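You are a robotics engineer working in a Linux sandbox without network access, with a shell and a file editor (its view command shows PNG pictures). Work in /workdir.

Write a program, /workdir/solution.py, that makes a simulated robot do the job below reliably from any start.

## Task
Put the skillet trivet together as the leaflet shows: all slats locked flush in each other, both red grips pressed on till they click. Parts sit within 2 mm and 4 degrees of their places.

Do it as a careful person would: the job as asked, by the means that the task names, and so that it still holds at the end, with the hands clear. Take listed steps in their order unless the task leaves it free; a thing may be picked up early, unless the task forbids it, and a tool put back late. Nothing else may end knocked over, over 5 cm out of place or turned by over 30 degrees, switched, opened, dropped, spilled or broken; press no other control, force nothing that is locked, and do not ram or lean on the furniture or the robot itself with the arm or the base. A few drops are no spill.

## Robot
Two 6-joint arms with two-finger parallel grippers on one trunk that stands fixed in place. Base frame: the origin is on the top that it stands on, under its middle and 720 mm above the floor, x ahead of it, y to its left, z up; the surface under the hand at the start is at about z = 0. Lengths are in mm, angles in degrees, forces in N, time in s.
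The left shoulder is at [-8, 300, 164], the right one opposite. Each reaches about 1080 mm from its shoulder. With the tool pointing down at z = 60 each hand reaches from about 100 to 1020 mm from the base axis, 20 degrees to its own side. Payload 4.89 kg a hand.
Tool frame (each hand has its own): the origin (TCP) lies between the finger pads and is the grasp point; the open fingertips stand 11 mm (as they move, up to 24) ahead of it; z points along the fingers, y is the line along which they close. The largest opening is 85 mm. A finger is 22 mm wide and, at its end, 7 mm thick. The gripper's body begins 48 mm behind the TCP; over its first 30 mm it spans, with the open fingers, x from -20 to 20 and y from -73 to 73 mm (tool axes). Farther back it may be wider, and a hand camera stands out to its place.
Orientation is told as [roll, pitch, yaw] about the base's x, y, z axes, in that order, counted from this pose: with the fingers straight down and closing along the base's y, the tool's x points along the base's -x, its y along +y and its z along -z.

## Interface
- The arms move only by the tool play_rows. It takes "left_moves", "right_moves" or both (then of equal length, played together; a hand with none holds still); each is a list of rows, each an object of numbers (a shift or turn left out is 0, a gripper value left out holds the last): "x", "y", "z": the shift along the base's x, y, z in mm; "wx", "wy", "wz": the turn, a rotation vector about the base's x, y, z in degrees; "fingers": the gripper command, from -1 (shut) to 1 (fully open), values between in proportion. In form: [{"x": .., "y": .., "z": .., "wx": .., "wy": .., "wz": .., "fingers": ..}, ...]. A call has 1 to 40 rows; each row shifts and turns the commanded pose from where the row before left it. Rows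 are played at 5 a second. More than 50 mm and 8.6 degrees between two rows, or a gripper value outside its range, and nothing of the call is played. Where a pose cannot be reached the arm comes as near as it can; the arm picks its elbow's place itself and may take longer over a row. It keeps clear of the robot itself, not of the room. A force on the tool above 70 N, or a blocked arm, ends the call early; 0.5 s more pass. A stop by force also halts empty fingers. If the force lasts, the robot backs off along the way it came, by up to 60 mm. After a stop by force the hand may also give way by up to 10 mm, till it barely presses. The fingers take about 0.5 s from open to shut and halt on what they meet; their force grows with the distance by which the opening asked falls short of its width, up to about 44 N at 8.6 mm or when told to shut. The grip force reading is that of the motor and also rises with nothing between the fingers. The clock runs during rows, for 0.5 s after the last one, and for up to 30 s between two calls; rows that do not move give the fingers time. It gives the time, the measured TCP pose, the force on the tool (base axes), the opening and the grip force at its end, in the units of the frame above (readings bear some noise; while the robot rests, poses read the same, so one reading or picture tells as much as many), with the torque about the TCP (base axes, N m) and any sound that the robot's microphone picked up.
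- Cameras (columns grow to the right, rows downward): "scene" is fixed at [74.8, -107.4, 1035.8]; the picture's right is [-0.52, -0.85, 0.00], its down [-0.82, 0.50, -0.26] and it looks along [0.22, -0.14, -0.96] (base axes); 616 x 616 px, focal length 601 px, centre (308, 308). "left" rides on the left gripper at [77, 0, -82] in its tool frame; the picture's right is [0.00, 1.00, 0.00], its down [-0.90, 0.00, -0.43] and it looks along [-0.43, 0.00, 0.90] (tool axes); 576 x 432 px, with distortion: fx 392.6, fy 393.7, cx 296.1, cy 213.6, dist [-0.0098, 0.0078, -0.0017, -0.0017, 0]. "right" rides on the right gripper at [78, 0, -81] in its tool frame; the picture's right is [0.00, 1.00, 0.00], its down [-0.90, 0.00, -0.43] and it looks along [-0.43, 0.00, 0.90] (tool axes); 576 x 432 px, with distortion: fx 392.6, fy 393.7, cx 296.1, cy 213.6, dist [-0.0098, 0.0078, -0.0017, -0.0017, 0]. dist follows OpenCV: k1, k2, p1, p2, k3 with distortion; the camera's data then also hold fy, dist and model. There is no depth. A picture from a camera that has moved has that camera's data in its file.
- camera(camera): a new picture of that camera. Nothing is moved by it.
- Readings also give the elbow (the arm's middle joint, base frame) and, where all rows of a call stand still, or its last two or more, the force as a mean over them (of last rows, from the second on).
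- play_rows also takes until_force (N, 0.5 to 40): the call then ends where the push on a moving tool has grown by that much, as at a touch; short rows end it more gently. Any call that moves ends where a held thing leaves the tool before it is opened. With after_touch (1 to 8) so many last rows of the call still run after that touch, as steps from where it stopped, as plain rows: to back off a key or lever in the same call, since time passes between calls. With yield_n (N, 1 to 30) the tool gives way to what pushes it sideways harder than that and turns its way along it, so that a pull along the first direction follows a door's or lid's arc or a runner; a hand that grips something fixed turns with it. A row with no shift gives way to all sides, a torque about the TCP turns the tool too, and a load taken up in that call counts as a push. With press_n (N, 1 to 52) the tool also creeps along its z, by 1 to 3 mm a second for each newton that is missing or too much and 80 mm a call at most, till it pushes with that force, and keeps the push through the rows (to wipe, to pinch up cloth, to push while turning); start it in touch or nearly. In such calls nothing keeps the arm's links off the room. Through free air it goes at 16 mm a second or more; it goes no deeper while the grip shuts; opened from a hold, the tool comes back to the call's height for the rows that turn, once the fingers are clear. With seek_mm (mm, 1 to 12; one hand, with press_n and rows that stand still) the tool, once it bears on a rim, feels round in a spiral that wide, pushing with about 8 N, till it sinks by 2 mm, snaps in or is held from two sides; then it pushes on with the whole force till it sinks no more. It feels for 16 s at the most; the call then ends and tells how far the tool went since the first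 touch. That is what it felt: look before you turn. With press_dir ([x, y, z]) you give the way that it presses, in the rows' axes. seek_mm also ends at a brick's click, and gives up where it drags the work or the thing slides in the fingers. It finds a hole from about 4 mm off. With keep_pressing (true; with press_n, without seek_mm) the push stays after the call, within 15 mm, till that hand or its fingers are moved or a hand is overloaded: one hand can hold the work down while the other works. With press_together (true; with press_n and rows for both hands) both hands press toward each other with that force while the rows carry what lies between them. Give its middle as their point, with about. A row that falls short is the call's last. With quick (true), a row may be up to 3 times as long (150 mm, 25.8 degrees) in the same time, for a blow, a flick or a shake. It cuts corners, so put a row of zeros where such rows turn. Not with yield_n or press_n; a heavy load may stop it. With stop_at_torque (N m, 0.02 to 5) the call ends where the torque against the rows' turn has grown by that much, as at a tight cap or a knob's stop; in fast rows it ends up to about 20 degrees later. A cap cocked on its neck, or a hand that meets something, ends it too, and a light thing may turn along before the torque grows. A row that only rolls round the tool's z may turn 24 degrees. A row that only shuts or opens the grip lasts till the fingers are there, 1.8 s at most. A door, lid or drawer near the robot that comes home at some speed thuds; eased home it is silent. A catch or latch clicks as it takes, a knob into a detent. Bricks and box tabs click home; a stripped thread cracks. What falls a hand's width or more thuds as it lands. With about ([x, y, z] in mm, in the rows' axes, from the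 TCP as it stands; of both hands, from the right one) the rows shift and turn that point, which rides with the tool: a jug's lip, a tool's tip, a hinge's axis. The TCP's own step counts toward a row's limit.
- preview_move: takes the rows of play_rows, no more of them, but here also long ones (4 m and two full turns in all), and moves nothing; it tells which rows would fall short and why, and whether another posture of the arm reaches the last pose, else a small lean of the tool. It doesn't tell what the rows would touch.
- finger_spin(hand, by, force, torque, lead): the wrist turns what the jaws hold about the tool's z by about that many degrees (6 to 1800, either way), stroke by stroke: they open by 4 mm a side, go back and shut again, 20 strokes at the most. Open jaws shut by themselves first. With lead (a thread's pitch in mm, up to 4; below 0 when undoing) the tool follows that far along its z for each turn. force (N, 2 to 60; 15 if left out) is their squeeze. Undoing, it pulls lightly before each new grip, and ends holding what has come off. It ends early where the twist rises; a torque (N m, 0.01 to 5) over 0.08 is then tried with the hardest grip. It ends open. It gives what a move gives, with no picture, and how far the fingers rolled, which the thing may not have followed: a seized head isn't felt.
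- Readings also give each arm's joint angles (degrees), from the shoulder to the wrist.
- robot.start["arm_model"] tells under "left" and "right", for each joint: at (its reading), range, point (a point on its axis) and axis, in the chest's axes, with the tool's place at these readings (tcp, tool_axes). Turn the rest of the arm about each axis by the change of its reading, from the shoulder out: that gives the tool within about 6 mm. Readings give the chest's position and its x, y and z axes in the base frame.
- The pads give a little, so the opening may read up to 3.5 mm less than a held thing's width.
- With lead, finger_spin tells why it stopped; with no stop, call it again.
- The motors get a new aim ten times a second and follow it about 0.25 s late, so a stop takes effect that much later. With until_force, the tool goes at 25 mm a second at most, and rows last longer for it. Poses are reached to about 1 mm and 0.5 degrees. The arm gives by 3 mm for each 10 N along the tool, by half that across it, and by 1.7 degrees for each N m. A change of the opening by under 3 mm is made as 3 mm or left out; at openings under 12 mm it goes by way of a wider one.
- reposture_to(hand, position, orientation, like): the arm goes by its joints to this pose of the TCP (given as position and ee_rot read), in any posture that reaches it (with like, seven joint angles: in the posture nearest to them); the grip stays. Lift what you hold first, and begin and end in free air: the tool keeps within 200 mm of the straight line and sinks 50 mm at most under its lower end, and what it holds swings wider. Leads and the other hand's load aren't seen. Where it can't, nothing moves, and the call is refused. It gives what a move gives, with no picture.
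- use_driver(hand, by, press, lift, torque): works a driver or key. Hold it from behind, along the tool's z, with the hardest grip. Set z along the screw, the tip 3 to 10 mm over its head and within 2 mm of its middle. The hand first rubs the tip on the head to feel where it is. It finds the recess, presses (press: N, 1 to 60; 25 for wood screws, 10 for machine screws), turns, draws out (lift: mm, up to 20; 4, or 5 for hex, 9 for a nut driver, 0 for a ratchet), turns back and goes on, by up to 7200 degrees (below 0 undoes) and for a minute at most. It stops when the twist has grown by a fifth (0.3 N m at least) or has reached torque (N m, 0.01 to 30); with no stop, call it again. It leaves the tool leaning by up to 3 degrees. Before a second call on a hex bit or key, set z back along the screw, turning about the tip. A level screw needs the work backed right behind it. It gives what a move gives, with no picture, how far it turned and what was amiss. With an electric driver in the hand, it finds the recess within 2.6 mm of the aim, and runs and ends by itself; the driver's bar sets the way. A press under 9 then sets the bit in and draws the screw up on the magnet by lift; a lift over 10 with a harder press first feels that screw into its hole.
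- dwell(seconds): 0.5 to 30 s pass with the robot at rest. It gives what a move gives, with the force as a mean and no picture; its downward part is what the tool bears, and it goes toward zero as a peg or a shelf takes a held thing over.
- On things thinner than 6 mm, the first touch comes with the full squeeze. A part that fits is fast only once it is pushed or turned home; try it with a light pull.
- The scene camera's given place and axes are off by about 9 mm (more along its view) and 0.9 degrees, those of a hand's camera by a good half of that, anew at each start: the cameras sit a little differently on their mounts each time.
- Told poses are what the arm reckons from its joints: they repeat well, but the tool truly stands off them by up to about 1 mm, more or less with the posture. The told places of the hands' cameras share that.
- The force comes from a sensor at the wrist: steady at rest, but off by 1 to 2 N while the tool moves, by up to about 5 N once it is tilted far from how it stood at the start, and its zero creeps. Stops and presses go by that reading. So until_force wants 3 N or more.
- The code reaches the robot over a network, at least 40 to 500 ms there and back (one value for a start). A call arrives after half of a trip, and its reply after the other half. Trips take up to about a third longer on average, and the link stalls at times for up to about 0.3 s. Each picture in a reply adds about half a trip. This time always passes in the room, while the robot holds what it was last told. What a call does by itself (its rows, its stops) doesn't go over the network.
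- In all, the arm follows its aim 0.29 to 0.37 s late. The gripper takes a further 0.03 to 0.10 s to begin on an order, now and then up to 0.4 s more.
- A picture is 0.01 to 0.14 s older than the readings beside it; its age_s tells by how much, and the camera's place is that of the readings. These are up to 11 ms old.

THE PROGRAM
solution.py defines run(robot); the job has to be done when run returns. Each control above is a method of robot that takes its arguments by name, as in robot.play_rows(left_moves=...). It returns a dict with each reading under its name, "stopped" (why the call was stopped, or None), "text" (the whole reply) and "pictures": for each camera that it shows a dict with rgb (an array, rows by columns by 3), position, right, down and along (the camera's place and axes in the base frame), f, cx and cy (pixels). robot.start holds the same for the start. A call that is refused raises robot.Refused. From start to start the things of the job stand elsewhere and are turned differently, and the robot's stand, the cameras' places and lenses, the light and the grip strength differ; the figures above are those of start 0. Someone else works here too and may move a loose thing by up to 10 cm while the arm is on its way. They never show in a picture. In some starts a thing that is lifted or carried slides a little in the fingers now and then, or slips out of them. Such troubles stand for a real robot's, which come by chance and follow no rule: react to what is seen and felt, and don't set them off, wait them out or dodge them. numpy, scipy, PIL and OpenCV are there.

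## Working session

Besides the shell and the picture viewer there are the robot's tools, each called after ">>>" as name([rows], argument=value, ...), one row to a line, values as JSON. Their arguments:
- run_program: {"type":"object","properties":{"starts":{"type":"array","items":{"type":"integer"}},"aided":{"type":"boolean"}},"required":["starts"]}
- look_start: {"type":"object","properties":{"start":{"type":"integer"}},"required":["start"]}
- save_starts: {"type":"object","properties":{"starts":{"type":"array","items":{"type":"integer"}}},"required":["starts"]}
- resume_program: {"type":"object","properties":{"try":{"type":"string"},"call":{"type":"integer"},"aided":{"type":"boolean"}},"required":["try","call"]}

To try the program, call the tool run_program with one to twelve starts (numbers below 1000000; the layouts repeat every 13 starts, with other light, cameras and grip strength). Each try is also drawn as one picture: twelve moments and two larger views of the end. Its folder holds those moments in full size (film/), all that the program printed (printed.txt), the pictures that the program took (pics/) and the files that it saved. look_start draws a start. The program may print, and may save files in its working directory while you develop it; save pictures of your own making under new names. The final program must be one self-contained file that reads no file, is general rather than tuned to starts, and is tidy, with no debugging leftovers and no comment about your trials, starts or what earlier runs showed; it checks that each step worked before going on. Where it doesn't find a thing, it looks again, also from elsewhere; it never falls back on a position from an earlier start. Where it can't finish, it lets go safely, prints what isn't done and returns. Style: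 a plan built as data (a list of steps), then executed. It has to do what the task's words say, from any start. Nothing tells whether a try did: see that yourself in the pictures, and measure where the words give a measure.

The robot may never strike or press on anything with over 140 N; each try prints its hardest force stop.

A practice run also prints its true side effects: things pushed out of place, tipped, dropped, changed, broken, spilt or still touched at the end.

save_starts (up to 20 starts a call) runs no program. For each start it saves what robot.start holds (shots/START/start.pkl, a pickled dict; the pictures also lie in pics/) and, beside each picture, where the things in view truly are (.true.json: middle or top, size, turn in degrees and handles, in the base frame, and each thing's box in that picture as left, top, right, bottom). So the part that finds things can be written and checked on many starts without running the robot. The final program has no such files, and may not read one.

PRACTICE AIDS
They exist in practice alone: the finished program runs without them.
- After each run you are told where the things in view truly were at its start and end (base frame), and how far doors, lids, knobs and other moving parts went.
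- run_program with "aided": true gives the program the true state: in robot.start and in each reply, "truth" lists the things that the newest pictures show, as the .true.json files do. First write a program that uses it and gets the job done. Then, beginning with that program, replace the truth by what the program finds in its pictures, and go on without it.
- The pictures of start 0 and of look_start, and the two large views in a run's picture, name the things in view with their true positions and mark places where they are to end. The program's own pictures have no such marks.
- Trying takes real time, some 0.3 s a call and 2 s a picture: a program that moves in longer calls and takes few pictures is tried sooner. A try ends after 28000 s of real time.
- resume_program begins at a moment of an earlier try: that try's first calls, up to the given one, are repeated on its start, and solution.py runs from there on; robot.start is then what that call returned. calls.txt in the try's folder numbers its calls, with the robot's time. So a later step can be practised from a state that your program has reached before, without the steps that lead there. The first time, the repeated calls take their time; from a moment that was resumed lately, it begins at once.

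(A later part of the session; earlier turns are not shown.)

```bash
cd /workdir/dev/src; cat 85_handling.py 88_handler.py
```

```text
# ---------------------------------------------------------------- choosing an arm and a hold

CARRY_HEIGHT = CLUTTER + 16.0       # of a carried part's underside
FITTING_DEPTH = {"pale": 13.0, "dark": 13.0, "red": 12.0}    # how far down a part the fingers may go to seat it
FLIPS = np.array([np.eye(4), turn("z", 180)])
QUARTER = turn("x", 90)             # from a part's frame to its frame once it is rolled back by a quarter turn
PASSING_PLAY = 30                   # by so much the fingers that take a part over are opened wider than it is
PASSING_WAY = 80.0                  # from so far back they come


def hold_on(part, offset, lean, depth, gap):
    """The tool's pose in the part's frame, with the lowest corner of the fingertips that far under its top."""
    pose, tip = turn("y", lean) @ FINGERS_DOWN, finger_reach(gap)
    lowest = place(pose, np.array([[-11, 0, tip], [11, 0, tip]]))[:, 2].min()
    return shift(offset - place(pose, (tip - 4) * UP)[0], 0, part.half[2] - depth - lowest) @ pose


def touch_on(part, offset, lean):
    """The tool's pose in the part's frame, with the shut fingertips resting on its top at offset."""
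    pose = turn("y", lean) @ FINGERS_DOWN
    return shift(*((offset, 0, part.half[2]) - place(pose, np.array([-11 * np.sign(lean), 0, finger_reach(0)])))) @ pose


def lowest_tip(tool, gap):
    return place(tool, finger_boxes(gap)[0])[:, 2].min()


def lifted(tools, part):
    """The tool poses that carry the part, given those that hold it where it is."""
    return shift(z=CARRY_HEIGHT - part.corners()[:, 2].min()) @ tools


def tipped(part, degrees):
    """The pose, in its own frame, of the part tipped over one of its lower edges."""
    angle = np.radians(abs(degrees))
    return shift(z=part.half[2] * (np.cos(angle) - 1) + part.half[1] * np.sin(angle)) @ turn("x", degrees)


@dataclass
class Handling:
    """One way to take a part and to put it somewhere."""
    cost: float
    arm: Arm
    part: Thing
    grasp: np.ndarray       # the tool's pose in the part's frame
    tip: np.ndarray         # how the shutting fingers tip the part, where they have to come aslant
    opening: int
    target: Thing = None
    put: np.ndarray = None  # the tool's pose with the part at target

    def take(self, pose):
        """The tool pose that takes the part, if that lies at pose."""
        return pose @ self.tip @ self.grasp


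class Chooser:
    """Weighs the ways in which the arms could move a part."""

    def __init__(self, arms, planner, scene):
        self.arms, self.planner, self.scene = arms, planner, scene
        self.random = np.random.default_rng(2)
        self.used = []      # tool poses at which a part was to be taken; if it still lies there, another may do better

    @staticmethod
    def holds(arm, part, fitting):
        """Holds, with the angles by which they tip the part, and their costs.

        For fitting, the camera has to show the part's end.
        """
        half = part.half[0]
        if fitting:
            offsets = [x for x in np.arange(-2, 3) * (20 if part.kind == GRIP else PITCH) if abs(x) < half - 5]
            choices = product(offsets, (0, 10, -10, 20, -20), [0])
        else:
            choices = product(np.linspace(14 - half, half - 14, 7), (0, 15, -15, 30, -30, 42, -42), (0, 22, -22))
        offsets, leans, tips = np.array(list(choices)).T
        depths = np.where(tips, 12, FITTING_DEPTH[part.kind.colour] if fitting else 2 * part.half[2] - 4.5)
        holds = np.array([hold_on(part, *choice, 2 * part.half[1]) for choice in zip(offsets, leans, depths)])
        end = np.array([-half, 0, part.half[2]])
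        cameras = holds @ arm.mount
        sight = place_each(inverse(cameras), end[None])[:, 0]
        costs = (0.3 * np.abs(leans) + 0.6 * np.abs(tips) + 0.04 * np.abs(offsets)
                 + 0.08 * np.abs(cameras[:, 0, 3] - end[0]) + 15 * (offsets + half < 45))
        keep = (np.abs(sight[:, 1]) < 0.49 * sight[:, 2]) & (offsets + half > 30) | (not fitting)
        return holds[keep], tips[keep], costs[keep]

    def tightness(self, arm, tools, part, gap):
        """What it costs to be near the limits, or near the other arm's shoulder, at these poses and over them."""
        top = min(part.corners()[:, 2].max(), CLUTTER)
        margin = np.min([self.planner.clearance(arm, poses, gap, dip_under=top)
                         for poses in (tools, lifted(tools, part))], axis=0)
        body = place_each(tools, hand_spheres(gap)[-4:, :3]) - self.planner.other(arm).shoulder
        crowding = np.maximum(290 - norm(body[..., :2]).min(1), 0)
        return np.where(margin > 0, 0.4 * np.maximum(18 - margin, 0) + 0.1 * crowding, np.inf)

    def finger_room(self, tools, part, gap):
        """The gap between the shutting fingers and the things beside the part to be taken."""
        corners = np.concatenate(finger_boxes(gap)[:4] + finger_boxes(2 * part.half[1])[:2])
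        points = place_each(tools, np.r_[corners, corners * (0, 1, 1)])
        others = [solid for thing in self.scene.things if thing is not part for solid in thing.solids()]
        return np.min([np.full(len(tools), 10.0)] + [other.distance(points).min(1) for other in others
                                                    if other.distance(part.top()).min() < 70], axis=0)

    def takes(self, part, fitting):
        """All ways to take the part, the best first."""
        ways = []
        width = round(2 * part.half[1])
        for arm in self.arms:
            holds, tips, costs = self.holds(arm, part, fitting)
            grasps = (FLIPS[:, None] @ holds).reshape(-1, 4, 4)
            tips = np.tile([tipped(part, degrees) for degrees in tips], (2, 1, 1))
            tools = part.pose @ tips @ grasps
            wide, narrow = (self.finger_room(tools, part, width + play) for play in (14, 9))
            tight = (wide < 3) & (tips[:, 2, 2] > 0.99)
            room = np.where(tight, narrow, wide)
            costs = (np.tile(costs, 2) + self.tightness(arm, tools, part, width + 14) + 4 * tight
                     + 0.1 * effort(arm, arm.tool, tools)[0] + np.where(room > 0.5, 3 * np.maximum(4 - room, 0), np.inf))
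            for used in self.used:
                costs += 20 * ((norm((tools - used)[:, :3, 3]) < 12) & (norm((tools - used)[:, :3, 0]) < 0.12))
            ways += [Handling(costs[k], arm, part, grasps[k], tips[k], width + (9 if tight[k] else 14))
                     for k in np.flatnonzero(np.isfinite(costs))]
        return sorted(ways, key=lambda way: way.cost)

    def onward(self, takes, target):
        """Those of the takes with which the part can be put at target, the best first."""
        ways = []
        for arm in self.arms:
            own = [way for way in takes if way.arm is arm]
            if not own:
                continue
            starts = np.array([way.take(way.part.pose) for way in own])
            puts = target.pose @ FLIPS[:, None] @ np.array([way.grasp for way in own])
            costs = np.array([self.tightness(arm, tools, target, own[0].opening)
                              + 0.15 * np.diag(effort(arm, starts, tools)) for tools in puts])
            ways += [replace(own[k], cost=own[k].cost + costs[flip, k], target=target, put=puts[flip, k])
                     for k, flip in enumerate(costs.argmin(0)) if np.isfinite(costs[flip, k])]
        return sorted(ways, key=lambda way: way.cost)

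    def fittings(self, part, target):
        return self.onward(self.takes(part, fitting=True), target)

    @staticmethod
    def varied(ways, count):
        """The best few ways for each arm and part, each with another hold."""
        groups = {}
        for way in ways:
            group = groups.setdefault((way.arm, way.part), [])
            if len(group) < count and not any(np.allclose(way.take(np.eye(4)), other.take(np.eye(4))) for other in group):
                group.append(way)
        return sorted(sum(groups.values(), []), key=lambda way: way.cost)

    def puts(self, arm, target):
        """The tool poses that would put the held part at target, the best first."""
        tools = target.pose @ FLIPS @ inverse(arm.load.pose)
        costs = self.tightness(arm, tools, target, arm.gap + 14) + 0.15 * effort(arm, arm.tool, tools)[0]
        return [tools[k] for k in costs.argsort() if np.isfinite(costs[k])]

    def presses(self, part):
        """Arms, each with a tool pose that sets its shut fingertips on the seated part, the best first."""
        offsets, leans = np.array(list(product(np.arange(-2, 3) * (7 if part.kind == GRIP else PITCH),
                                               (0, 12, -12, 24, -24)))).T
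        touches = np.array([touch_on(part, *choice) for choice in zip(offsets, leans)])
        tools = (part.pose @ FLIPS[:, None] @ touches).reshape(-1, 4, 4)
        choices = []
        for arm in self.arms:
            costs = (np.tile(0.4 * np.abs(leans) + 30 * np.abs(offsets) / part.half[0], 2)
                     + self.tightness(arm, tools, part, 0) + effort(arm, arm.tool, tools)[0])
            choices += [(costs[k], arm, tools[k]) for k in costs.argsort()[:4] if np.isfinite(costs[k])]
        return [choice[1:] for choice in sorted(choices, key=lambda choice: choice[0])]

    @staticmethod
    def patch(spot):
        """Points on the table that have to be free for a part to be set down there and taken again."""
        along = np.linspace(-12 - spot.half[0], spot.half[0] + 12, 25)
        return place(spot.pose, np.array(list(product(along, np.linspace(-30, 30, 7), [-spot.half[2]]))))

    def is_free(self, spot, part=None):
        """Whether nothing but that part is known to lie near the spot."""
        points = self.patch(spot)
        return (self.scene.room.bare(points)
                and self.scene.plate.distance(points).min() > (6 if self.scene.plate_known else 90)
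                and all(other.distance(points).min() > 6 for other in self.scene.parts if other is not part))

    def free_spots(self, part, near):
        """The part at places on the bare table that leave room for the fingers, the nearest first."""
        middles = self.scene.plate.middle[:2] + self.random.uniform(-WORK_RADIUS, WORK_RADIUS, (4000, 2))
        spots = (part.at(level_pose(x, y, part.half[2], self.random.uniform(-180, 180)))
                 for x, y in middles[norm(middles - near[:2]).argsort()])
        return (spot for spot in spots if self.is_free(spot, part))

    def staging(self, part, target):
        """Ways to move the part to a spot from which it can be fitted at target, the best first."""
        takes = self.takes(part, fitting=False)
        takes = [way for arm in self.arms for way in [way for way in takes if way.arm is arm][:12]]
        ways, spots = [], 0
        for spot in islice(self.free_spots(part, (part.middle + 2 * target.middle) / 3), 150 * bool(takes)):
            there = self.onward(takes, spot)
            then = there and self.fittings(spot, target)
            if then:
                ways += [replace(way, cost=way.cost + 2 * then[0].cost - 0.5 * min(len(then), 10)) for way in there]
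                spots += 1
            if spots == 10:
                break
        return sorted(ways, key=lambda way: way.cost)

    @staticmethod
    def counter_holds(part, grasp):
        """Holds on the part turned by a quarter that keep clear of a hand at grasp, and their costs, the best first."""
        turned = Thing(part.kind, np.eye(4), part.roll - 90)
        offsets, leans = np.array(list(product(np.linspace(12 - part.half[0], part.half[0] - 12, 9), (0, 25, -25)))).T
        holds = np.array([hold_on(turned, *choice, min(2 * turned.half[2] - 3, 16), 2 * turned.half[1])
                          for choice in zip(offsets, leans)])
        holds = (FLIPS[:, None] @ holds).reshape(-1, 4, 4)
        giving, taking = hand_spheres(2 * part.half[1] + 14), hand_spheres(2 * turned.half[1] + PASSING_PLAY)
        between = place_each(QUARTER @ holds, taking[:, :3])[:, :, None] - place(grasp, giving[:, :3])
        gaps = (norm(between) - taking[:, 3:] - giving[:, 3]).min((1, 2))
        costs = np.tile(0.3 * np.abs(leans) + 0.05 * np.abs(offsets - grasp[0, 3]), 2) + 0.6 * np.maximum(35 - gaps, 0)
        order = [k for k in costs.argsort() if gaps[k] > 4]
        return holds[order], costs[order]

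    def passes(self, part):
        """Ways to take the part so that the other hand can take it over, the best first."""
        ways = [(way, self.counter_holds(part, way.grasp)[1]) for way in self.takes(part, fitting=False)[:400]]
        return sorted((replace(way, cost=way.cost + costs[0]) for way, costs in ways if len(costs)),
                      key=lambda way: way.cost)

    def meetings(self, giver, taker):
        """Tool poses of the giver and the taker at which the held part can pass aslant between them, the best first."""
        grasp = inverse(giver.load.pose)
        holds, hold_costs = self.counter_holds(giver.load, grasp)
        places = np.array([level_pose(x, y, 80, yaw)
                           for x, y, yaw in product(range(200, 651, 75), range(-375, 376, 75), range(0, 360, 20))])
        givings = places @ turn("x", -45) @ grasp
        margins = self.planner.clearance(giver, givings, giver.gap, giver.load)
        costs = 0.2 * effort(giver, giver.tool, givings)[0] + 15 * (self.scene.plate.distance(places[:, :3, 3]) < 110)
        choices = []
        for hold, hold_cost in zip(holds[:4], hold_costs):
            takings = places @ turn("x", 45) @ hold
            margin = np.min([margins] + [self.planner.clearance(taker, takings @ shift(z=-back), taker.gap)
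                                         for back in (0, PASSING_WAY)], axis=0)
            choices += [(hold_cost + costs[k] + max(12 - margin[k], 0), givings[k], takings[k])
                        for k in np.flatnonzero(margin > 0)]
        for _, giving, taking in sorted(choices, key=lambda choice: choice[0]):
            rival = giver.spheres(giving[None], MOVING_LINKS)
            if (self.planner.apart(taker, (taking @ shift(z=-PASSING_WAY))[None], *rival)[0] > -6
                    and taker.links(taking).clearance(rival[0][None], rival[1])[0] > ARM_MARGIN):
                yield giving, taking
# ---------------------------------------------------------------- moving loose parts

class Handler:
    """Takes parts up, carries them and sets them down."""

    def __init__(self, arms, planner, scene, survey):
        self.arms, self.planner, self.scene, self.survey = arms, planner, scene, survey
        self.chooser = Chooser(arms, planner, scene)

    def look(self, arm):
        view = self.scene.develop(self.scene.shoot(arm))
        return view, self.scene.watch(view, arm.held(view.tool))

    def approach(self, ways, higher=0.0):
        """Brings an open hand over a part in the first of these ways that has a free route; returns that or None."""
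        ways = self.chooser.varied(ways, 4)
        for way, later in [(way, [way.put]) for way in ways if way.target] + [(way, []) for way in ways]:
            way.arm.grip(way.opening)
            take = way.take(way.part.pose)
            if self.planner.travel(way.arm, shift(z=higher) @ lifted(take, way.part), then=[take, *later]):
                self.chooser.used.append(take)
                return way
        return None

    def grasp(self, way, part, deeper=0.0):
        """Takes the part from under the hand, and feels from its width whether it lay on its side."""
        arm, take = way.arm, way.take(part.pose)
        if arm.lower(take[2, 3] - deeper, force=8, step=5) > 3 + 2 * deeper:
            raise Trouble(f"the fingers met something beside the {part.kind.name}")
        arm.grip(0)
        as_upright, on_side = np.abs(arm.gap - np.array(part.kind.size[1:]))
        if min(as_upright, on_side) > 2.5:
            raise Trouble(f"the fingers didn't get hold of the {part.kind.name}")
        roll = ON_SIDE if on_side < as_upright else UPRIGHT if part.roll == ON_SIDE else part.roll
        off = (inverse(take) @ arm.tool)[:3, 3] * (1, 0, 1)
        arm.load = Thing(part.kind, shift(*-off) @ inverse(way.grasp), roll)
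        self.scene.regain(part)
        arm.rise(lifted(take, part)[2, 3])

    def pick(self, ways):
        """Takes a part up by sight in the first of these ways that has a free route; returns that or None."""
        way = self.approach(ways)
        if way is None:
            return None
        arm = way.arm
        view, fits = self.look(arm)
        if way.part not in fits:
            self.scene.lose(way.part)
            raise Trouble(f"the {way.part.kind.name} isn't where it lay")
        part = way.part.at(levelled(way.part.at(self.scene.seen(view, way.part))))
        if part.kind == GRIP and shows_holes(view, fits[way.part].thing):
            part.roll = UPSIDE_DOWN
        arm.settle(lifted(way.take(part.pose), part))
        self.scene.lose(way.part)
        self.grasp(way, part)
        return way

    def carry(self, arm, target):
        """Brings the held part over target, and tells whether that could be done."""
        return any(self.planner.travel(arm, lifted(put, target), then=[put]) for put in self.chooser.puts(arm, target))

    @staticmethod
    def put_at(arm, pose):
        """The tool pose, near the present one, that would put the held part at pose."""
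        tools = pose @ FLIPS @ inverse(arm.load.pose)
        return max(tools, key=lambda tool: tool[:3, 1] @ arm.tool[:3, 1])

    def let_go(self, arm):
        """Counts the arm's part as lost, till it is seen or put on the map again."""
        part, = arm.held(arm.tool)
        arm.load = None
        self.scene.lose(part)
        return part

    def release(self, arm, play):
        part = self.let_go(arm)
        arm.grip(2 * part.half[1] + play)
        arm.rise(arm.tool[2, 3] + CARRY_HEIGHT + 2 - lowest_tip(arm.tool, arm.gap))
        return part

    def looks_free(self, arm, spot):
        """Whether a picture from over the spot shows nothing in the way there."""
        view, _ = self.look(arm)
        view.paint(view.clear, arm.held(view.tool)[0].corners(9), 0)
        points = self.chooser.patch(spot)
        warm = view.shows(points) & (sample(view.warmth, view.project(points)) > 0.33)
        return self.chooser.is_free(spot) and warm.sum() < 3

    def set_down(self, arm, spots=(), known=True):
        """Puts the held part on the first of these spots, or else on the nearest, that is free and in reach.

        Unless it is known how the part will lie, it is left to be looked for.
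        """
        part, = arm.held(arm.tool)
        tried, spot = [], part.at(levelled(part))
        for other in chain(spots, islice(self.chooser.free_spots(part, part.middle), 150)):
            if len(tried) < 5 and all(norm(other.middle - earlier.middle) > 70 for earlier in tried) and self.carry(arm, other):
                tried.append(spot := other)
                if self.looks_free(arm, spot):
                    break
        short = arm.lower(self.put_at(arm, spot.pose)[2, 3] - (1.5 if known else 7), force=12)
        part = self.release(arm, 14)
        if known and short < 6:
            self.scene.add(part.at(levelled(part)), (3, 3, 2))

    def stage(self, part, target):
        """Moves the part to a spot from which it can be fitted at target, and tells whether there was a way."""
        ways = self.chooser.staging(part, target)
        way = self.pick(ways)
        if way is not None:
            spots = dict.fromkeys(other.target for other in [way] + ways)
            self.set_down(way.arm, spots if way.arm.load.roll == part.roll else ())
        return way is not None

    def clear_away(self, part):
        """Moves the part to a free spot, and tells whether there was a way."""
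        way = self.pick(self.chooser.takes(part, fitting=False))
        if way is not None:
            self.set_down(way.arm, (spot for spot in islice(self.chooser.free_spots(way.arm.load, part.middle), 150)
                                    if norm(spot.middle - part.middle) > 60))
        return way is not None

    def hand_over(self, giver):
        """Passes the held part aslant to the other hand, which turns it by a quarter; returns that arm."""
        taker, turned = self.planner.other(giver), Thing(giver.load.kind, np.eye(4), (giver.load.roll - 90) % 360)
        opening = 2 * turned.half[1] + PASSING_PLAY
        taker.grip(opening)
        for giving, taking in islice(self.chooser.meetings(giver, taker), 0, 30, 6):
            ready = taking @ shift(z=-PASSING_WAY)
            if self.planner.travel(giver, giving) and self.planner.thread(taker, ready) and taker.reaches(taking):
                break
        else:
            raise Trouble("the hands can't meet")
        try:
            taker.settle(ready)
            taker.feel((taking - taker.tool)[:3, 3], force=8, step=4)
            taker.grip(0)
            if abs(taker.gap - 2 * turned.half[1]) > 2.5:
                raise Trouble(f"the {taker.hand} hand didn't get hold of the {turned.kind.name}")
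        except Trouble:
            taker.grip(opening)
            taker.move(ready, CARRYING)
            raise
        pose = inverse(taker.tool) @ giver.tool @ giver.load.pose @ QUARTER
        pose[1, 3] = 0
        giver.load, taker.load = None, turned.at(pose)
        giver.grip(giver.gap + 14)
        giver.move(giver.tool @ shift(z=-PASSING_WAY), 15)
        return taker

    def turn_over(self, part):
        """Rolls a part that has toppled back by a quarter turn, and tells whether there was a way."""
        way = self.pick(self.chooser.passes(part))
        if way is not None:
            arm = self.hand_over(way.arm) if way.arm.load.roll != UPRIGHT else way.arm
            self.set_down(arm, known=part.kind == GRIP)
        return way is not None

    def rescue(self, stray):
        """Moves a part that lies aslant, on the plate or hard by another one to a free spot."""
        way = self.approach(self.chooser.takes(stray, fitting=False), higher=45)
        if way is not None:
            way.arm.settle(shift(z=45) @ lifted(way.take(stray.pose), stray))
            self.grasp(way, stray, deeper=3)
            self.set_down(way.arm, known=False)
        elif not any(self.clear_away(part) for part in list(self.scene.parts) if part.distance(stray.top()).min() < 25):
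            raise Trouble(f"the fingers can't get at the fallen {stray.kind.name}")

    def gather(self):
        """Finds each part that has gone astray, and sees that it lies flat and free on the table."""
        for _ in range(8):
            if not self.scene.lost:
                return
            lost = self.scene.lost[0]

            def found():
                return lost not in self.scene.lost

            if not self.survey.search_near(lost.middle, found):
                stray = find_stray(self.survey, lost)
                if stray is not None:
                    self.rescue(stray)
                elif not self.survey.search_all(found):
                    self.scene.lost.remove(lost)

    def recover(self):
        """Gets both hands empty, out of any contact and clear of each other."""
        for arm in self.arms:
            if arm.dropped:
                self.let_go(arm)
            if arm.load is None and arm.gap > 3 and lowest_tip(arm.tool, arm.gap) < CARRY_HEIGHT:
                arm.grip(arm.gap + 6)
            lowest = min([lowest_tip(arm.tool, arm.gap)] + [part.corners()[:, 2].min() for part in arm.held(arm.tool)])
            arm.rise(arm.tool[2, 3] - lowest + CARRY_HEIGHT + (40 if arm.load is None else 15))
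        for arm in self.arms:
            if arm.load is not None:
                self.set_down(arm, known=arm.load.kind == GRIP)
        self.planner.part_arms()
```

```bash
cd /workdir/dev/src; cat 50_view.py 60_fit.py 65_find.py 70_track.py
```

```text
# ---------------------------------------------------------------- pictures

def camera_pose(picture):
    pose = shift(*picture["position"])
    left, _, right = np.linalg.svd(np.c_[picture["right"], picture["down"], picture["along"]])
    pose[:3, :3] = left @ right
    return pose


def sample(image, pixels, outside=0.0):
    """The image's values at sub-pixel places (..., 2)."""
    values = ndimage.map_coordinates(image, [pixels[..., 1].ravel(), pixels[..., 0].ravel()], order=1, cval=outside)
    return values.reshape(pixels.shape[:-1])


class Shot:
    """What a hand's camera was pointed at: the picture, its told pose, and the robot's shape just then."""

    def __init__(self, arm, other, picture, tool=None):
        self.hand, self.picture = arm.hand, picture
        self.tool = arm.tool if tool is None else tool
        self.told = self.tool @ arm.mount
        between = box_corners((-16, -arm.gap, -90), (11, arm.gap, finger_reach(arm.gap))) * (1, 0.5, 1)
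        self.boxes = [place(self.tool, box) for box in finger_boxes(arm.gap) + [between] * (arm.load is not None)]
        centres, radii = arm.links(self.tool).spheres(("foot", "column", "shoulder", "upper", "elbow", "forearm"))
        self.centres, self.radii = map(np.concatenate, zip((centres[0], radii), other.spheres()))


class View:
    """A shot through a corrected camera, with the channels in which the things stand out."""

    def __init__(self, shot, correction, margin):
        picture = shot.picture
        self.hand, self.told, self.tool = shot.hand, shot.told, shot.tool
        self.focal = np.array([picture["f"], picture.get("fy", picture["f"])])
        self.centre = np.array([picture["cx"], picture["cy"]])
        self.distortion = picture.get("dist", np.zeros(5))
        self.pose = self.told @ twist_pose(correction)
        self.eye = self.pose[:3, 3]
        self.rgb = np.asarray(picture["rgb"])
        self.mask_robot(shot.boxes, shot.centres, shot.radii, margin)

    def depth(self, points):
        return (points - self.eye) @ self.pose[:3, 2]

    def project(self, points):
        own = (points - self.eye) @ self.pose[:3, :3]
        flat = np.clip(own[..., :2] / np.maximum(own[..., 2:], 1e-3), -4, 4)
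        x, y = flat[..., 0], flat[..., 1]
        k1, k2, p1, p2, k3 = self.distortion
        r2 = np.minimum(x * x + y * y, 2.0)
        radial = 1 + r2 * (k1 + r2 * (k2 + r2 * k3))
        bent = np.stack([x * radial + 2 * p1 * x * y + p2 * (r2 + 2 * x * x),
                         y * radial + 2 * p2 * x * y + p1 * (r2 + 2 * y * y)], -1)
        return bent * self.focal + self.centre

    def paint(self, mask, corners, value):
        """Fills the outline of a convex body in mask."""
        if self.depth(corners).min() > 5:
            cv2.fillConvexPoly(mask, cv2.convexHull(self.project(corners).round().astype(np.int32)), value)

    def mask_robot(self, boxes, centres, radii, margin):
        """Leaves out the pixels that show the given boxes and spheres of the robot, and margin px more."""
        self.clear = np.ones(self.rgb.shape[:2], np.float32)
        for box in boxes:
            self.paint(self.clear, box, 0)
        around = np.radians(np.arange(0, 360, 30))[:, None, None]
        sight = centres - self.eye
        first = unit(np.cross(sight, self.pose[:3, 0]))
        rings = centres + 1.1 * radii[:, None] * (np.cos(around) * first + np.sin(around) * np.cross(unit(sight), first))
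        ahead = (self.depth(rings).min(0) > 5) & (norm(sight) > 1.5 * radii)
        for outline in self.project(rings[:, ahead]).round().astype(np.int32).transpose(1, 0, 2):
            cv2.fillConvexPoly(self.clear, outline.copy(), 0)
        self.clear = cv2.erode(self.clear, np.ones((2 * margin + 1, 2 * margin + 1), np.uint8))

    def develop(self, table_tint):
        """Works out the colour channels against the table's own blue, as it is seen here or was seen before."""
        self.table_tint = table_tint
        rgb = self.rgb.astype(np.float32)
        logs = np.log(cv2.GaussianBlur(rgb, (0, 0), 1.3) + 6)
        blue, green = logs[..., 2] - logs[..., 0], logs[..., 1] - logs[..., 0]
        lit = (self.clear > 0) & (logs[..., 1] > np.log(45))
        bluest = np.percentile(blue[lit], 90) if lit.any() else 0.0
        if self.table_tint is None or bluest > self.table_tint[0] - 0.12:
            table = lit & (np.abs(blue - bluest + 0.04) < 0.08)
            self.table_tint = (np.median(blue[table]), np.median(green[table])) if table.any() else (0.35, 0.2)
        self.warmth = self.table_tint[0] - blue
        self.yellow = green - self.table_tint[1] + 0.55 * self.warmth
        self.light = logs[..., 1]
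        self.yellow = np.where(self.light > np.log(238), np.maximum(self.yellow, 0.1), self.yellow)     # overexposed
        self.table = ((self.warmth < 0.2) & (self.light > np.log(30)) & (self.yellow < 0.15)
                      & (self.clear > 0)).astype(np.float32)
        r, g, b = np.moveaxis(cv2.GaussianBlur(rgb, (0, 0), 0.7), -1, 0)
        warm = r - b * np.exp(-self.table_tint[0])
        self.channels = [warm, -b, r - g * np.exp(0.35 - self.table_tint[1]), b, warm]

    def shows(self, points):
        return sample(self.clear, self.project(points)) > 0.99

    def from_above(self, images, height, step=2.0, radius=430.0):
        """The images as a map of the level plane at height, and the place of the map's first cell."""
        lean = self.pose[:2, 2] / max(-self.pose[2, 2], 0.5)
        radius = min(radius, 1.1 * (self.eye[2] - height) + 60)
        origin = self.eye[:2] + 0.8 * lean * (self.eye[2] - height) - radius
        cells = np.arange(0, 2 * radius, step)
        points = np.stack(np.meshgrid(origin[0] + cells, origin[1] + cells, [height], indexing="ij"), -1)[:, :, 0]
        pixels = self.project(points).astype(np.float32)
        return [cv2.remap(image, pixels, None, cv2.INTER_LINEAR) for image in images], origin
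# ---------------------------------------------------------------- fitting a thing's edges to a picture

PROFILE_STEP = 0.5      # px
FAINTEST_EDGE = 0.05    # relative fall of a channel for each px
IN_PLANE = [0, 1, 5]


class Probe:
    """A thing's edges that a view shows, and how their pixels move with the thing's pose."""

    def __init__(self, view, thing, others):
        edges = thing.edges(view.eye)
        self.whole = edges
        keep = view.shows(edges.points + 1.5 * edges.outward) & view.shows(edges.points - 1.5 * edges.outward)
        for other in others:
            keep &= ~other.hides(view.eye, edges.points + 1.5 * edges.outward)
        if thing.kind == PLATE:
            for block in thing.blocks():
                outside = edges.points + 1.5 * edges.outward
                keep &= ~block.hides(view.eye, outside) | (block.distance(edges.points) < 0.1)
        self.view, self.edges = view, edges.only(keep)
        points = self.edges.points
        self.pixels = view.project(points)
        slopes = np.stack([view.project(points + 0.1 * axis) - self.pixels for axis in np.eye(3)], -1) / 0.1
        tangents = unit(dot(slopes, self.edges.tangents[:, None]))
        normals = np.c_[tangents[:, 1], -tangents[:, 0]]
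        self.normals = normals * np.sign(dot(normals, dot(slopes, self.edges.outward[:, None])))[:, None]
        gain = np.einsum("ni,nij->nj", self.normals, slopes) @ thing.pose[:3, :3]
        self.scale = norm(gain)
        self.slack = self.edges.slack * self.scale
        self.jacobian = np.c_[gain, np.radians(np.cross(place(inverse(thing.pose), points), gain))]

    def profiles(self, width):
        """Offsets in px along each edge's normal, and how steeply the picture falls there."""
        steps = int(width / PROFILE_STEP) + 8
        offsets = np.arange(-steps, steps + 1) * PROFILE_STEP
        pixels = self.pixels[:, None] + offsets[:, None] * self.normals[:, None]
        values = np.zeros(pixels.shape[:2], np.float32)
        for channel in np.unique(self.edges.channel):
            rows = self.edges.channel == channel
            values[rows] = sample(self.view.channels[channel], pixels[rows])
        fall = -ndimage.gaussian_filter1d(values, 1.6, axis=1, order=1) / PROFILE_STEP
        fall = np.where(self.edges.channel[:, None] == CONTRAST, np.abs(fall), fall)
        fall *= ndimage.minimum_filter1d(sample(self.view.clear, pixels), 9, axis=1) > 0.99
        level = ndimage.maximum_filter1d(np.abs(values), 13, axis=1) + 15
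        return offsets, fall, level * np.where(self.edges.channel == TOOTH, 0.4, 1.0)[:, None]

    def residuals(self, window):
        """How many px outside its expected place each edge is found, and whether it is found."""
        window = window + 0.6 * self.slack
        offsets, fall, level = self.profiles(2.5 * window.max())
        peak = (fall[:, 1:-1] >= fall[:, :-2]) & (fall[:, 1:-1] > fall[:, 2:])
        peak &= fall[:, 1:-1] > FAINTEST_EDGE * level[:, 1:-1]
        appeal = peak * fall[:, 1:-1] * np.exp(-0.5 * (offsets[1:-1] / window[:, None]) ** 2)
        rows, best = np.arange(len(fall)), appeal.argmax(1) + 1
        before, at, after = (fall[rows, best + k] for k in (-1, 0, 1))
        found = offsets[best] + PROFILE_STEP * 0.5 * (before - after) / np.minimum(before - 2 * at + after, -1e-6)
        return found, (appeal.max(1) > 0) & (np.abs(found) < 2.5 * window)


@dataclass
class Fit:
    """A thing where a picture shows it, and how well the picture bears that out."""
    thing: Thing
    in_view: float = 0.0        # share of its edges that the picture could show
    support: float = 0.0        # share of these that are there
    ends_found: int = 0
    ends_missing: int = 0
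    evidence: float = 0.0       # edges that are there, less those that aren't
    rows: np.ndarray = None     # whitened equations: rows @ twist = misfit
    misfit: np.ndarray = None

    @property
    def good(self):
        enough = 0.05 if self.thing.kind == PLATE else 0.15
        return self.support > 0.6 and self.in_view > enough and self.ends_found >= self.ends_missing


def search(view, thing, reach, others):
    """Moves the thing within reach (along, across, up, yaw) to where its edges match best, coarse to fine."""
    reach = np.array(reach, float)
    for _ in range(3):
        probe = Probe(view, thing, others)
        if len(probe.pixels) < 8:
            break
        sight = place(inverse(thing.pose), view.eye) - place(inverse(thing.pose), probe.edges.points).mean(0)
        moves = np.eye(6)[[0, 1, 2, 5]]
        moves[2, :2] = sight[:2] / max(sight[2], 0.5 * norm(sight))
        jacobian = probe.jacobian @ moves.T
        sweep = np.abs(jacobian).max(0) * reach
        counts = np.clip(np.rint(sweep), [1, 1, 0, 1], [7, 7, 2, 5]).astype(int)
        coarseness = (sweep / np.maximum(counts, 1)).max()
        offsets, fall, level = probe.profiles(sweep.sum())
        strength = np.clip(fall / level - 0.02, 0, 0.16)
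        strength = ndimage.maximum_filter1d(strength, 1 + 2 * int(0.8 * coarseness), axis=1)
        strength = ndimage.gaussian_filter1d(strength, 0.5 + 0.5 * coarseness, axis=1)
        grid = np.stack(np.meshgrid(*(np.arange(-n, n + 1) / max(n, 1) for n in counts)), -1).reshape(-1, 4)
        columns = np.rint(((grid * reach) @ jacobian.T - offsets[0]) / PROFILE_STEP).astype(int)
        score = strength[np.arange(len(strength)), columns] @ (np.sqrt(probe.edges.weight) / (1 + probe.edges.slack))
        best = grid[np.argmax(score * (1 - 0.01 * dot(grid, grid)))]
        thing = thing.at(thing.pose @ twist_pose(best * reach @ moves))
        reach *= np.minimum(1.3 / np.maximum(counts, 1), 1)
        if coarseness < 1.5:
            break
    return thing


def fit(view, thing, spread, others=(), reach=None):
    """Fits the thing to the view; spread is the standard error of its given pose, as a twist."""
    spread = np.array(spread, float)
    given = thing.pose
    others = [block for other in others for block in other.blocks()]
    thing = search(view, thing, 2.5 * spread[[0, 1, 2, 5]] if reach is None else reach, others)
    for window in (2.5, 2.0, 1.5, 1.5):
        probe = Probe(view, thing, others)
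        if len(probe.pixels) < 8:
            return Fit(thing)
        offsets, found = probe.residuals(window)
        noise = 0.35 + 0.08 * probe.scale + probe.slack
        weight = np.sqrt(found * probe.edges.weight / (1 + (offsets / (0.5 * window + noise)) ** 4)) / noise
        rows, misfit = probe.jacobian * weight[:, None], offsets * weight
        covariance = np.linalg.inv(rows.T @ rows + np.diag(spread ** -2))
        step = covariance @ (rows.T @ misfit + pose_twist(inverse(thing.pose) @ given) / spread ** 2)
        thing = thing.at(thing.pose @ twist_pose(step))
    there = found & (np.abs(offsets - probe.jacobian @ step) < 1.2 + 0.4 * probe.scale + 1.5 * probe.slack)
    weight, end = probe.edges.weight, probe.edges.end
    shown = [way for way in (-1, 1) if weight[end == way].sum() > 0.4 * probe.whole.weight[probe.whole.end == way].sum()]
    ends_found = sum(np.average(there[end == way], weights=weight[end == way]) > 0.35 for way in shown)
    support, rim = np.average(there, weights=np.sqrt(weight)), probe.edges.channel == RIM
    if weight[rim].sum() > 1.5:
        support = min(support, there[rim].mean() + 0.15)
    basis, triangle = np.linalg.qr(rows)
    return Fit(thing, len(weight) / len(probe.whole.weight), support, ends_found, len(shown) - ends_found,
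               np.sqrt(weight) @ (there - 0.6), triangle, basis.T @ misfit - triangle @ step)
# ---------------------------------------------------------------- finding things in a picture

MAP_STEP = 2.0      # mm for each cell of a picture's map
OVERHEAD = 0.3      # seen more from the side than this, a toppled slat looks like an upright one


@dataclass
class Streak:
    """A thin, warm-coloured stretch in a picture: perhaps a part, or some of one."""
    start: np.ndarray
    stop: np.ndarray

    @property
    def length(self):
        return norm(self.stop - self.start)

    def points(self, across=0.0):
        aside = np.cross(UP, unit(self.stop - self.start))
        return np.linspace(self.start, self.stop, 12) + across * aside

    def guessed_whole(self, view):
        """Points along all that the streak may be, where the view cuts it off."""
        way, spare = unit(self.stop - self.start), np.clip(LONG_PALE.size[0] - self.length, 15, 120)
        return np.linspace(*(end + out * (15 if view.shows((end + 12 * out)[None])[0] else spare)
                             for end, out in ((self.start, -way), (self.stop, way))), 12)


def sideways(view, line):
    """How far to the side of a level line of points the camera stands, as the sine of its angle."""
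    return unit(view.eye - line.mean(0)) @ unit(np.cross(UP, line[-1] - line[0]))


def colour_at(view, points):
    """The colour class of the part that these points lie on, or None."""
    pixels = view.project(points[view.shows(points)])
    if len(pixels) < 2 or np.median(sample(view.warmth, pixels)) < 0.3:
        return None
    yellow = np.median(sample(view.yellow, pixels))
    return "red" if yellow < -0.13 else "dark" if yellow < 0.068 else "pale"


def colour_of(view, thing):
    along = np.linspace(-25, 25, 7) if thing.kind == GRIP else np.mean(teeth(thing.kind), axis=1)
    return colour_at(view, place(thing.pose, np.c_[along, 0 * along, 0 * along + thing.half[2]]))


def looks_right(view, thing):
    """Whether the thing's top has its colour, and is toothed just where it should be."""
    if colour_of(view, thing) != thing.kind.colour:
        return False
    if thing.kind == GRIP or thing.roll == ON_SIDE:
        return True
    along = np.arange(6 - thing.half[0], thing.half[0] - 6)
    top = place(thing.pose, np.c_[along, 0 * along, 0 * along + thing.half[2]])
    shade = np.log(sample(view.channels[TOOTH], view.project(top)) + 6)
    ripple = (shade - ndimage.gaussian_filter1d(shade, 10, mode="nearest")) * np.exp(2j * np.pi * along / PITCH)
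    ripple = abs(ripple[view.shows(top)].mean())
    return ripple > 0.012 if notches_up(thing.kind, thing.roll) else ripple < 0.025


def shows_holes(view, grip):
    """Whether the grip turns its two holes up."""
    around = np.radians(np.arange(0, 360, 45))
    ring = np.c_[np.cos(around), np.sin(around), 0 * around]
    holes = [[place(grip.pose, (way * PEG_SIDE, 0, grip.half[2]) + radius * ring) for radius in (1.5, 6.5)]
             for way in (-1, 1)]
    shades = [np.median(sample(view.channels[RED], view.project(hole)), axis=1)
              for hole in np.array(holes) if view.shows(hole).all()]
    return bool(shades) and all(inner < 0.75 * outer for inner, outer in shades)


def longest_run(points):
    """The best straight, unbroken band among points (n, 2): its two ends, and the points that are left."""
    angles = np.radians(np.arange(0, 180, 1.5))
    offsets = (points - points.mean(0)) @ np.array([-np.sin(angles), np.cos(angles)])
    bins = np.rint((offsets - offsets.min()) / MAP_STEP).astype(int)
    counts = np.array([np.bincount(column, minlength=bins.max() + 1) for column in bins.T], float)
    counts = ndimage.gaussian_filter1d(counts, 3.0, axis=1, mode="constant")
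    angle, offset = np.unravel_index(counts.argmax(), counts.shape)
    aside = np.abs(bins[:, angle] - offset) * MAP_STEP
    along = points @ [np.cos(angles[angle]), np.sin(angles[angle])]
    order = np.sort(along[aside < 9])
    run = max(np.split(order, np.flatnonzero(np.diff(order) > 15) + 1), key=len)
    taken = (aside < 17) & (along >= run[0] - 3) & (along <= run[-1] + 3)
    middle = points[taken].mean(0)
    way = np.linalg.svd(points[taken] - middle, full_matrices=False)[2][0]
    extent = (points[taken] - middle) @ way
    return middle + way * extent.min(), middle + way * extent.max(), points[~taken]


def find_streaks(view, height, known):
    """The streaks at about that height which the known things don't account for."""
    free = view.clear.copy()
    for thing in known:
        for block in thing.blocks():
            view.paint(free, block.corners(2.0), 0)
    free *= view.channels[WARM] > 18
    (warmth, free), origin = view.from_above([view.warmth * view.clear, free], height, MAP_STEP)
    thin = cv2.morphologyEx(warmth, cv2.MORPH_TOPHAT, cv2.getStructuringElement(cv2.MORPH_ELLIPSE, (23, 23)))
    mask = ndimage.binary_opening((thin > 0.2) & (warmth > 0.35) & (free > 0.5), np.ones((3, 3)))
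    labels, count = ndimage.label(mask)
    streaks = []
    for label in range(1, count + 1):
        points = origin + MAP_STEP * np.argwhere(labels == label)
        for _ in range(6):
            if len(points) < 40:
                break
            start, stop, points = longest_run(points)
            streaks.append(Streak(np.r_[start, height], np.r_[stop, height]))
    return [streak for streak in streaks if streak.length > 28]


def on_table(view, streak):
    """Whether the table shows beside the streak."""
    beside = [np.max([sample(view.table, view.project(streak.points(way * across))) for across in (12, 18, 24, 32)],
                     axis=0).mean() for way in (-1, 1)]
    return max(beside) > 0.5


def identify(view, streak, others, spread):
    """The best fit of a part that lies flat along the streak, or None. One end may be hidden if it is long."""
    way = unit(streak.stop - streak.start)
    shown = view.shows(np.array([streak.start - 7 * way, streak.stop + 7 * way]))
    if shown.sum() < (1 if streak.length > SHORT_PALE.size[0] + 28 else 2):
        return None
    yaw = np.degrees(np.arctan2(way[1], way[0]))
    fits = []
    toppled = [(ON_SIDE, 0), (ON_SIDE, 180), (UPSIDE_DOWN, 0)] if abs(sideways(view, streak.points())) < OVERHEAD else []
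    for roll, flip in [(UPRIGHT, 0)] + toppled:
        for kind in PART_KINDS:
            excess = streak.length - kind.size[0]
            if not (-22 if shown.all() else -40) < excess < (40 if shown.all() else 15) or (kind == GRIP and roll):
                continue
            half = half_size(kind, roll)
            middle = (streak.start + streak.stop) / 2 + (int(shown[1]) - int(shown[0])) * excess / 2 * way
            middle += (view.eye - middle) * (2 * half[2] - middle[2]) / (view.eye[2] - middle[2])
            thing = Thing(kind, level_pose(*middle[:2], half[2], yaw + flip), roll)
            if (colour_of(view, thing) == "red") != (kind == GRIP):
                continue
            result = fit(view, thing, np.r_[8, 8, spread, 4], others,
                         reach=(8 + abs(excess) / 2, 12, 2.5 * spread[0], 300 / kind.size[0] + 1))
            if (result.good and result.in_view > 0.6 and result.ends_found >= shown.sum() and not result.ends_missing
                    and result.support > (0.8 if roll else 0.7) and looks_right(view, result.thing)):
                fits.append(result)
    return max(fits, key=lambda result: result.evidence, default=None)


def find_plate(view, plate, others, spread):
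    """Looks for the plate's round rim anywhere in the view, then for its tabs."""
    (table, clear), origin = view.from_above([view.table, view.clear], PLATE_TOP, MAP_STEP)
    slope = np.stack(np.gradient(cv2.GaussianBlur(table, (0, 0), 2.5)), -1)
    border = (table > 0.5) & ~ndimage.binary_erosion(table > 0.5) & ndimage.binary_erosion(clear > 0.5, iterations=5)
    radius = PLATE_RADIUS / MAP_STEP
    pad = int(radius) + 1
    centres = np.rint(np.argwhere(border) - radius * unit(slope[border])).astype(int) + pad
    votes = np.zeros(np.add(table.shape, 2 * pad), np.float32)
    np.add.at(votes, tuple(centres.T), 1)
    votes = cv2.GaussianBlur(votes, (0, 0), 2.5)
    middle = origin + MAP_STEP * (np.array(np.unravel_index(votes.argmax(), votes.shape)) - pad)

    angles = np.radians(np.arange(360))
    ring = np.stack([np.c_[middle + r * np.c_[np.cos(angles), np.sin(angles)], 0 * angles + PLATE_TOP]
                     for r in (140, 146, 152)])
    covered = (view.shows(ring) * (1 - 2 * sample(view.table, view.project(ring)))).mean(0)
    tabs = ndimage.uniform_filter1d(covered, 37, mode="wrap").reshape(2, 180).sum(0)
    yaw = heading(plate.pose) + wrapped(tabs.argmax() - heading(plate.pose), 180)
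    result = fit(view, plate.at(level_pose(*middle, PLATE_TOP / 2, yaw)), np.r_[6, 6, spread, 5], others,
                 reach=(8, 8, 2.5 * spread[0], 7))
    dark = np.median(sample(view.table, view.project(result.thing.top()))) < 0.5
    whole = result.in_view > 0.35 and result.ends_found and not result.ends_missing
    return result if result.good and whole and dark else None
# ---------------------------------------------------------------- where things are, and how the cameras sit

HANDS = ("left", "right")
MOUNT_SPREAD = np.array([6.0, 6.0, 8.0, 0.9, 0.9, 0.9])       # of a camera on its mount
POSTURE_SPREAD = np.array([0.35, 0.35, 0.35, 0.07, 0.07, 0.07])   # of the hand, anew in each posture
MODEL_SPREAD = np.array([0.15, 0.15, 0.3, 0.05, 0.05, 0.06])      # of a fit beyond its own noise
ANYWHERE = (100.0, 100.0, 30.0)
SURPRISE = 45.0


class Tracker:
    """A Kalman filter over both cameras' mounts, the error of the newest view, and (x, y, yaw) of each thing."""

    VIEW = slice(12, 18)

    def __init__(self):
        self.state = np.zeros(18)
        self.covariance = np.diag(np.r_[MOUNT_SPREAD, MOUNT_SPREAD, POSTURE_SPREAD] ** 2)
        self.cells = {}

    @staticmethod
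    def mount(hand):
        return slice(6 * HANDS.index(hand), 6 * HANDS.index(hand) + 6)

    def correction(self, hand):
        return self.state[self.mount(hand)].copy()

    def mount_spread(self, hand):
        return np.sqrt(np.diag(self.covariance)[self.mount(hand)])

    def forget(self, cells, spread):
        self.covariance[cells, :] = 0
        self.covariance[:, cells] = 0
        self.covariance[cells, cells] = np.diag(np.square(spread))

    def new_view(self):
        self.state[self.VIEW] = 0
        self.forget(self.VIEW, POSTURE_SPREAD)

    def put(self, thing, spread=ANYWHERE):
        """Starts the thing's track anew from its present pose."""
        if thing not in self.cells:
            self.cells[thing] = slice(len(self.state), len(self.state) + 3)
            self.state, self.covariance = np.pad(self.state, (0, 3)), np.pad(self.covariance, (0, 3))
        self.state[self.cells[thing]] = *thing.middle[:2], heading(thing.pose)
        self.forget(self.cells[thing], spread)

    def drop(self, thing):
        self.cells.pop(thing, None)

    @staticmethod
    def pose_for(thing, cells):
        x, y, yaw = cells
        return level_pose(x, y, thing.middle[2], yaw - heading(thing.pose)) @ shift(*-thing.middle) @ thing.pose

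    def expected(self, view, thing, seen_pose):
        """The twist from seen_pose to where the view should show the thing, and its slopes by the state."""
        flip = turn("z", 180 if abs(wrapped(heading(seen_pose) - heading(thing.pose))) > 90 else 0)
        front = inverse(seen_pose) @ view.pose
        mount, cells = self.mount(view.hand), self.cells[thing]

        def twist(values):
            camera = view.told @ twist_pose(values[:6])
            return pose_twist(front @ inverse(camera) @ self.pose_for(thing, values[6:]) @ flip)

        values = np.r_[self.state[mount] + self.state[self.VIEW], self.state[cells]]
        now = twist(values)
        local = np.array([twist(values + 0.01 * axis) - now for axis in np.eye(9)]).T / 0.01
        slopes = np.zeros((6, len(self.state)))
        slopes[:, mount], slopes[:, self.VIEW], slopes[:, cells] = local[:, :6], local[:, :6], local[:, 6:]
        return now, slopes

    def predict(self, view, thing):
        """The thing as the view should show it, and the standard error of that."""
        twist, slopes = self.expected(view, thing, thing.pose)
        spread = np.sqrt(np.diag(slopes @ self.covariance @ slopes.T) + MODEL_SPREAD ** 2)
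        return thing.at(thing.pose @ twist_pose(twist)), spread

    def innovation(self, view, thing, result):
        twist, slopes = self.expected(view, thing, result.thing.pose)
        rows, model = result.rows @ slopes, result.rows * MODEL_SPREAD
        return result.misfit - result.rows @ twist, rows, rows @ self.covariance @ rows.T + model @ model.T + np.eye(6)

    def surprise(self, view, thing, result):
        misfit, _, covariance = self.innovation(view, thing, result)
        return misfit @ np.linalg.solve(covariance, misfit)

    def update(self, view, thing, result):
        """Takes a fit in; a thing that isn't where it should be counts as moved."""
        if self.surprise(view, thing, result) > SURPRISE:
            self.put(thing)
            if self.surprise(view, thing, result) > SURPRISE:
                return
        misfit, rows, covariance = self.innovation(view, thing, result)
        gain = np.linalg.solve(covariance, rows @ self.covariance).T
        self.state += gain @ misfit
        self.covariance -= gain @ covariance @ gain.T
        self.covariance = (self.covariance + self.covariance.T) / 2
        for other, cells in self.cells.items():
            other.pose = self.pose_for(other, self.state[cells])
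```

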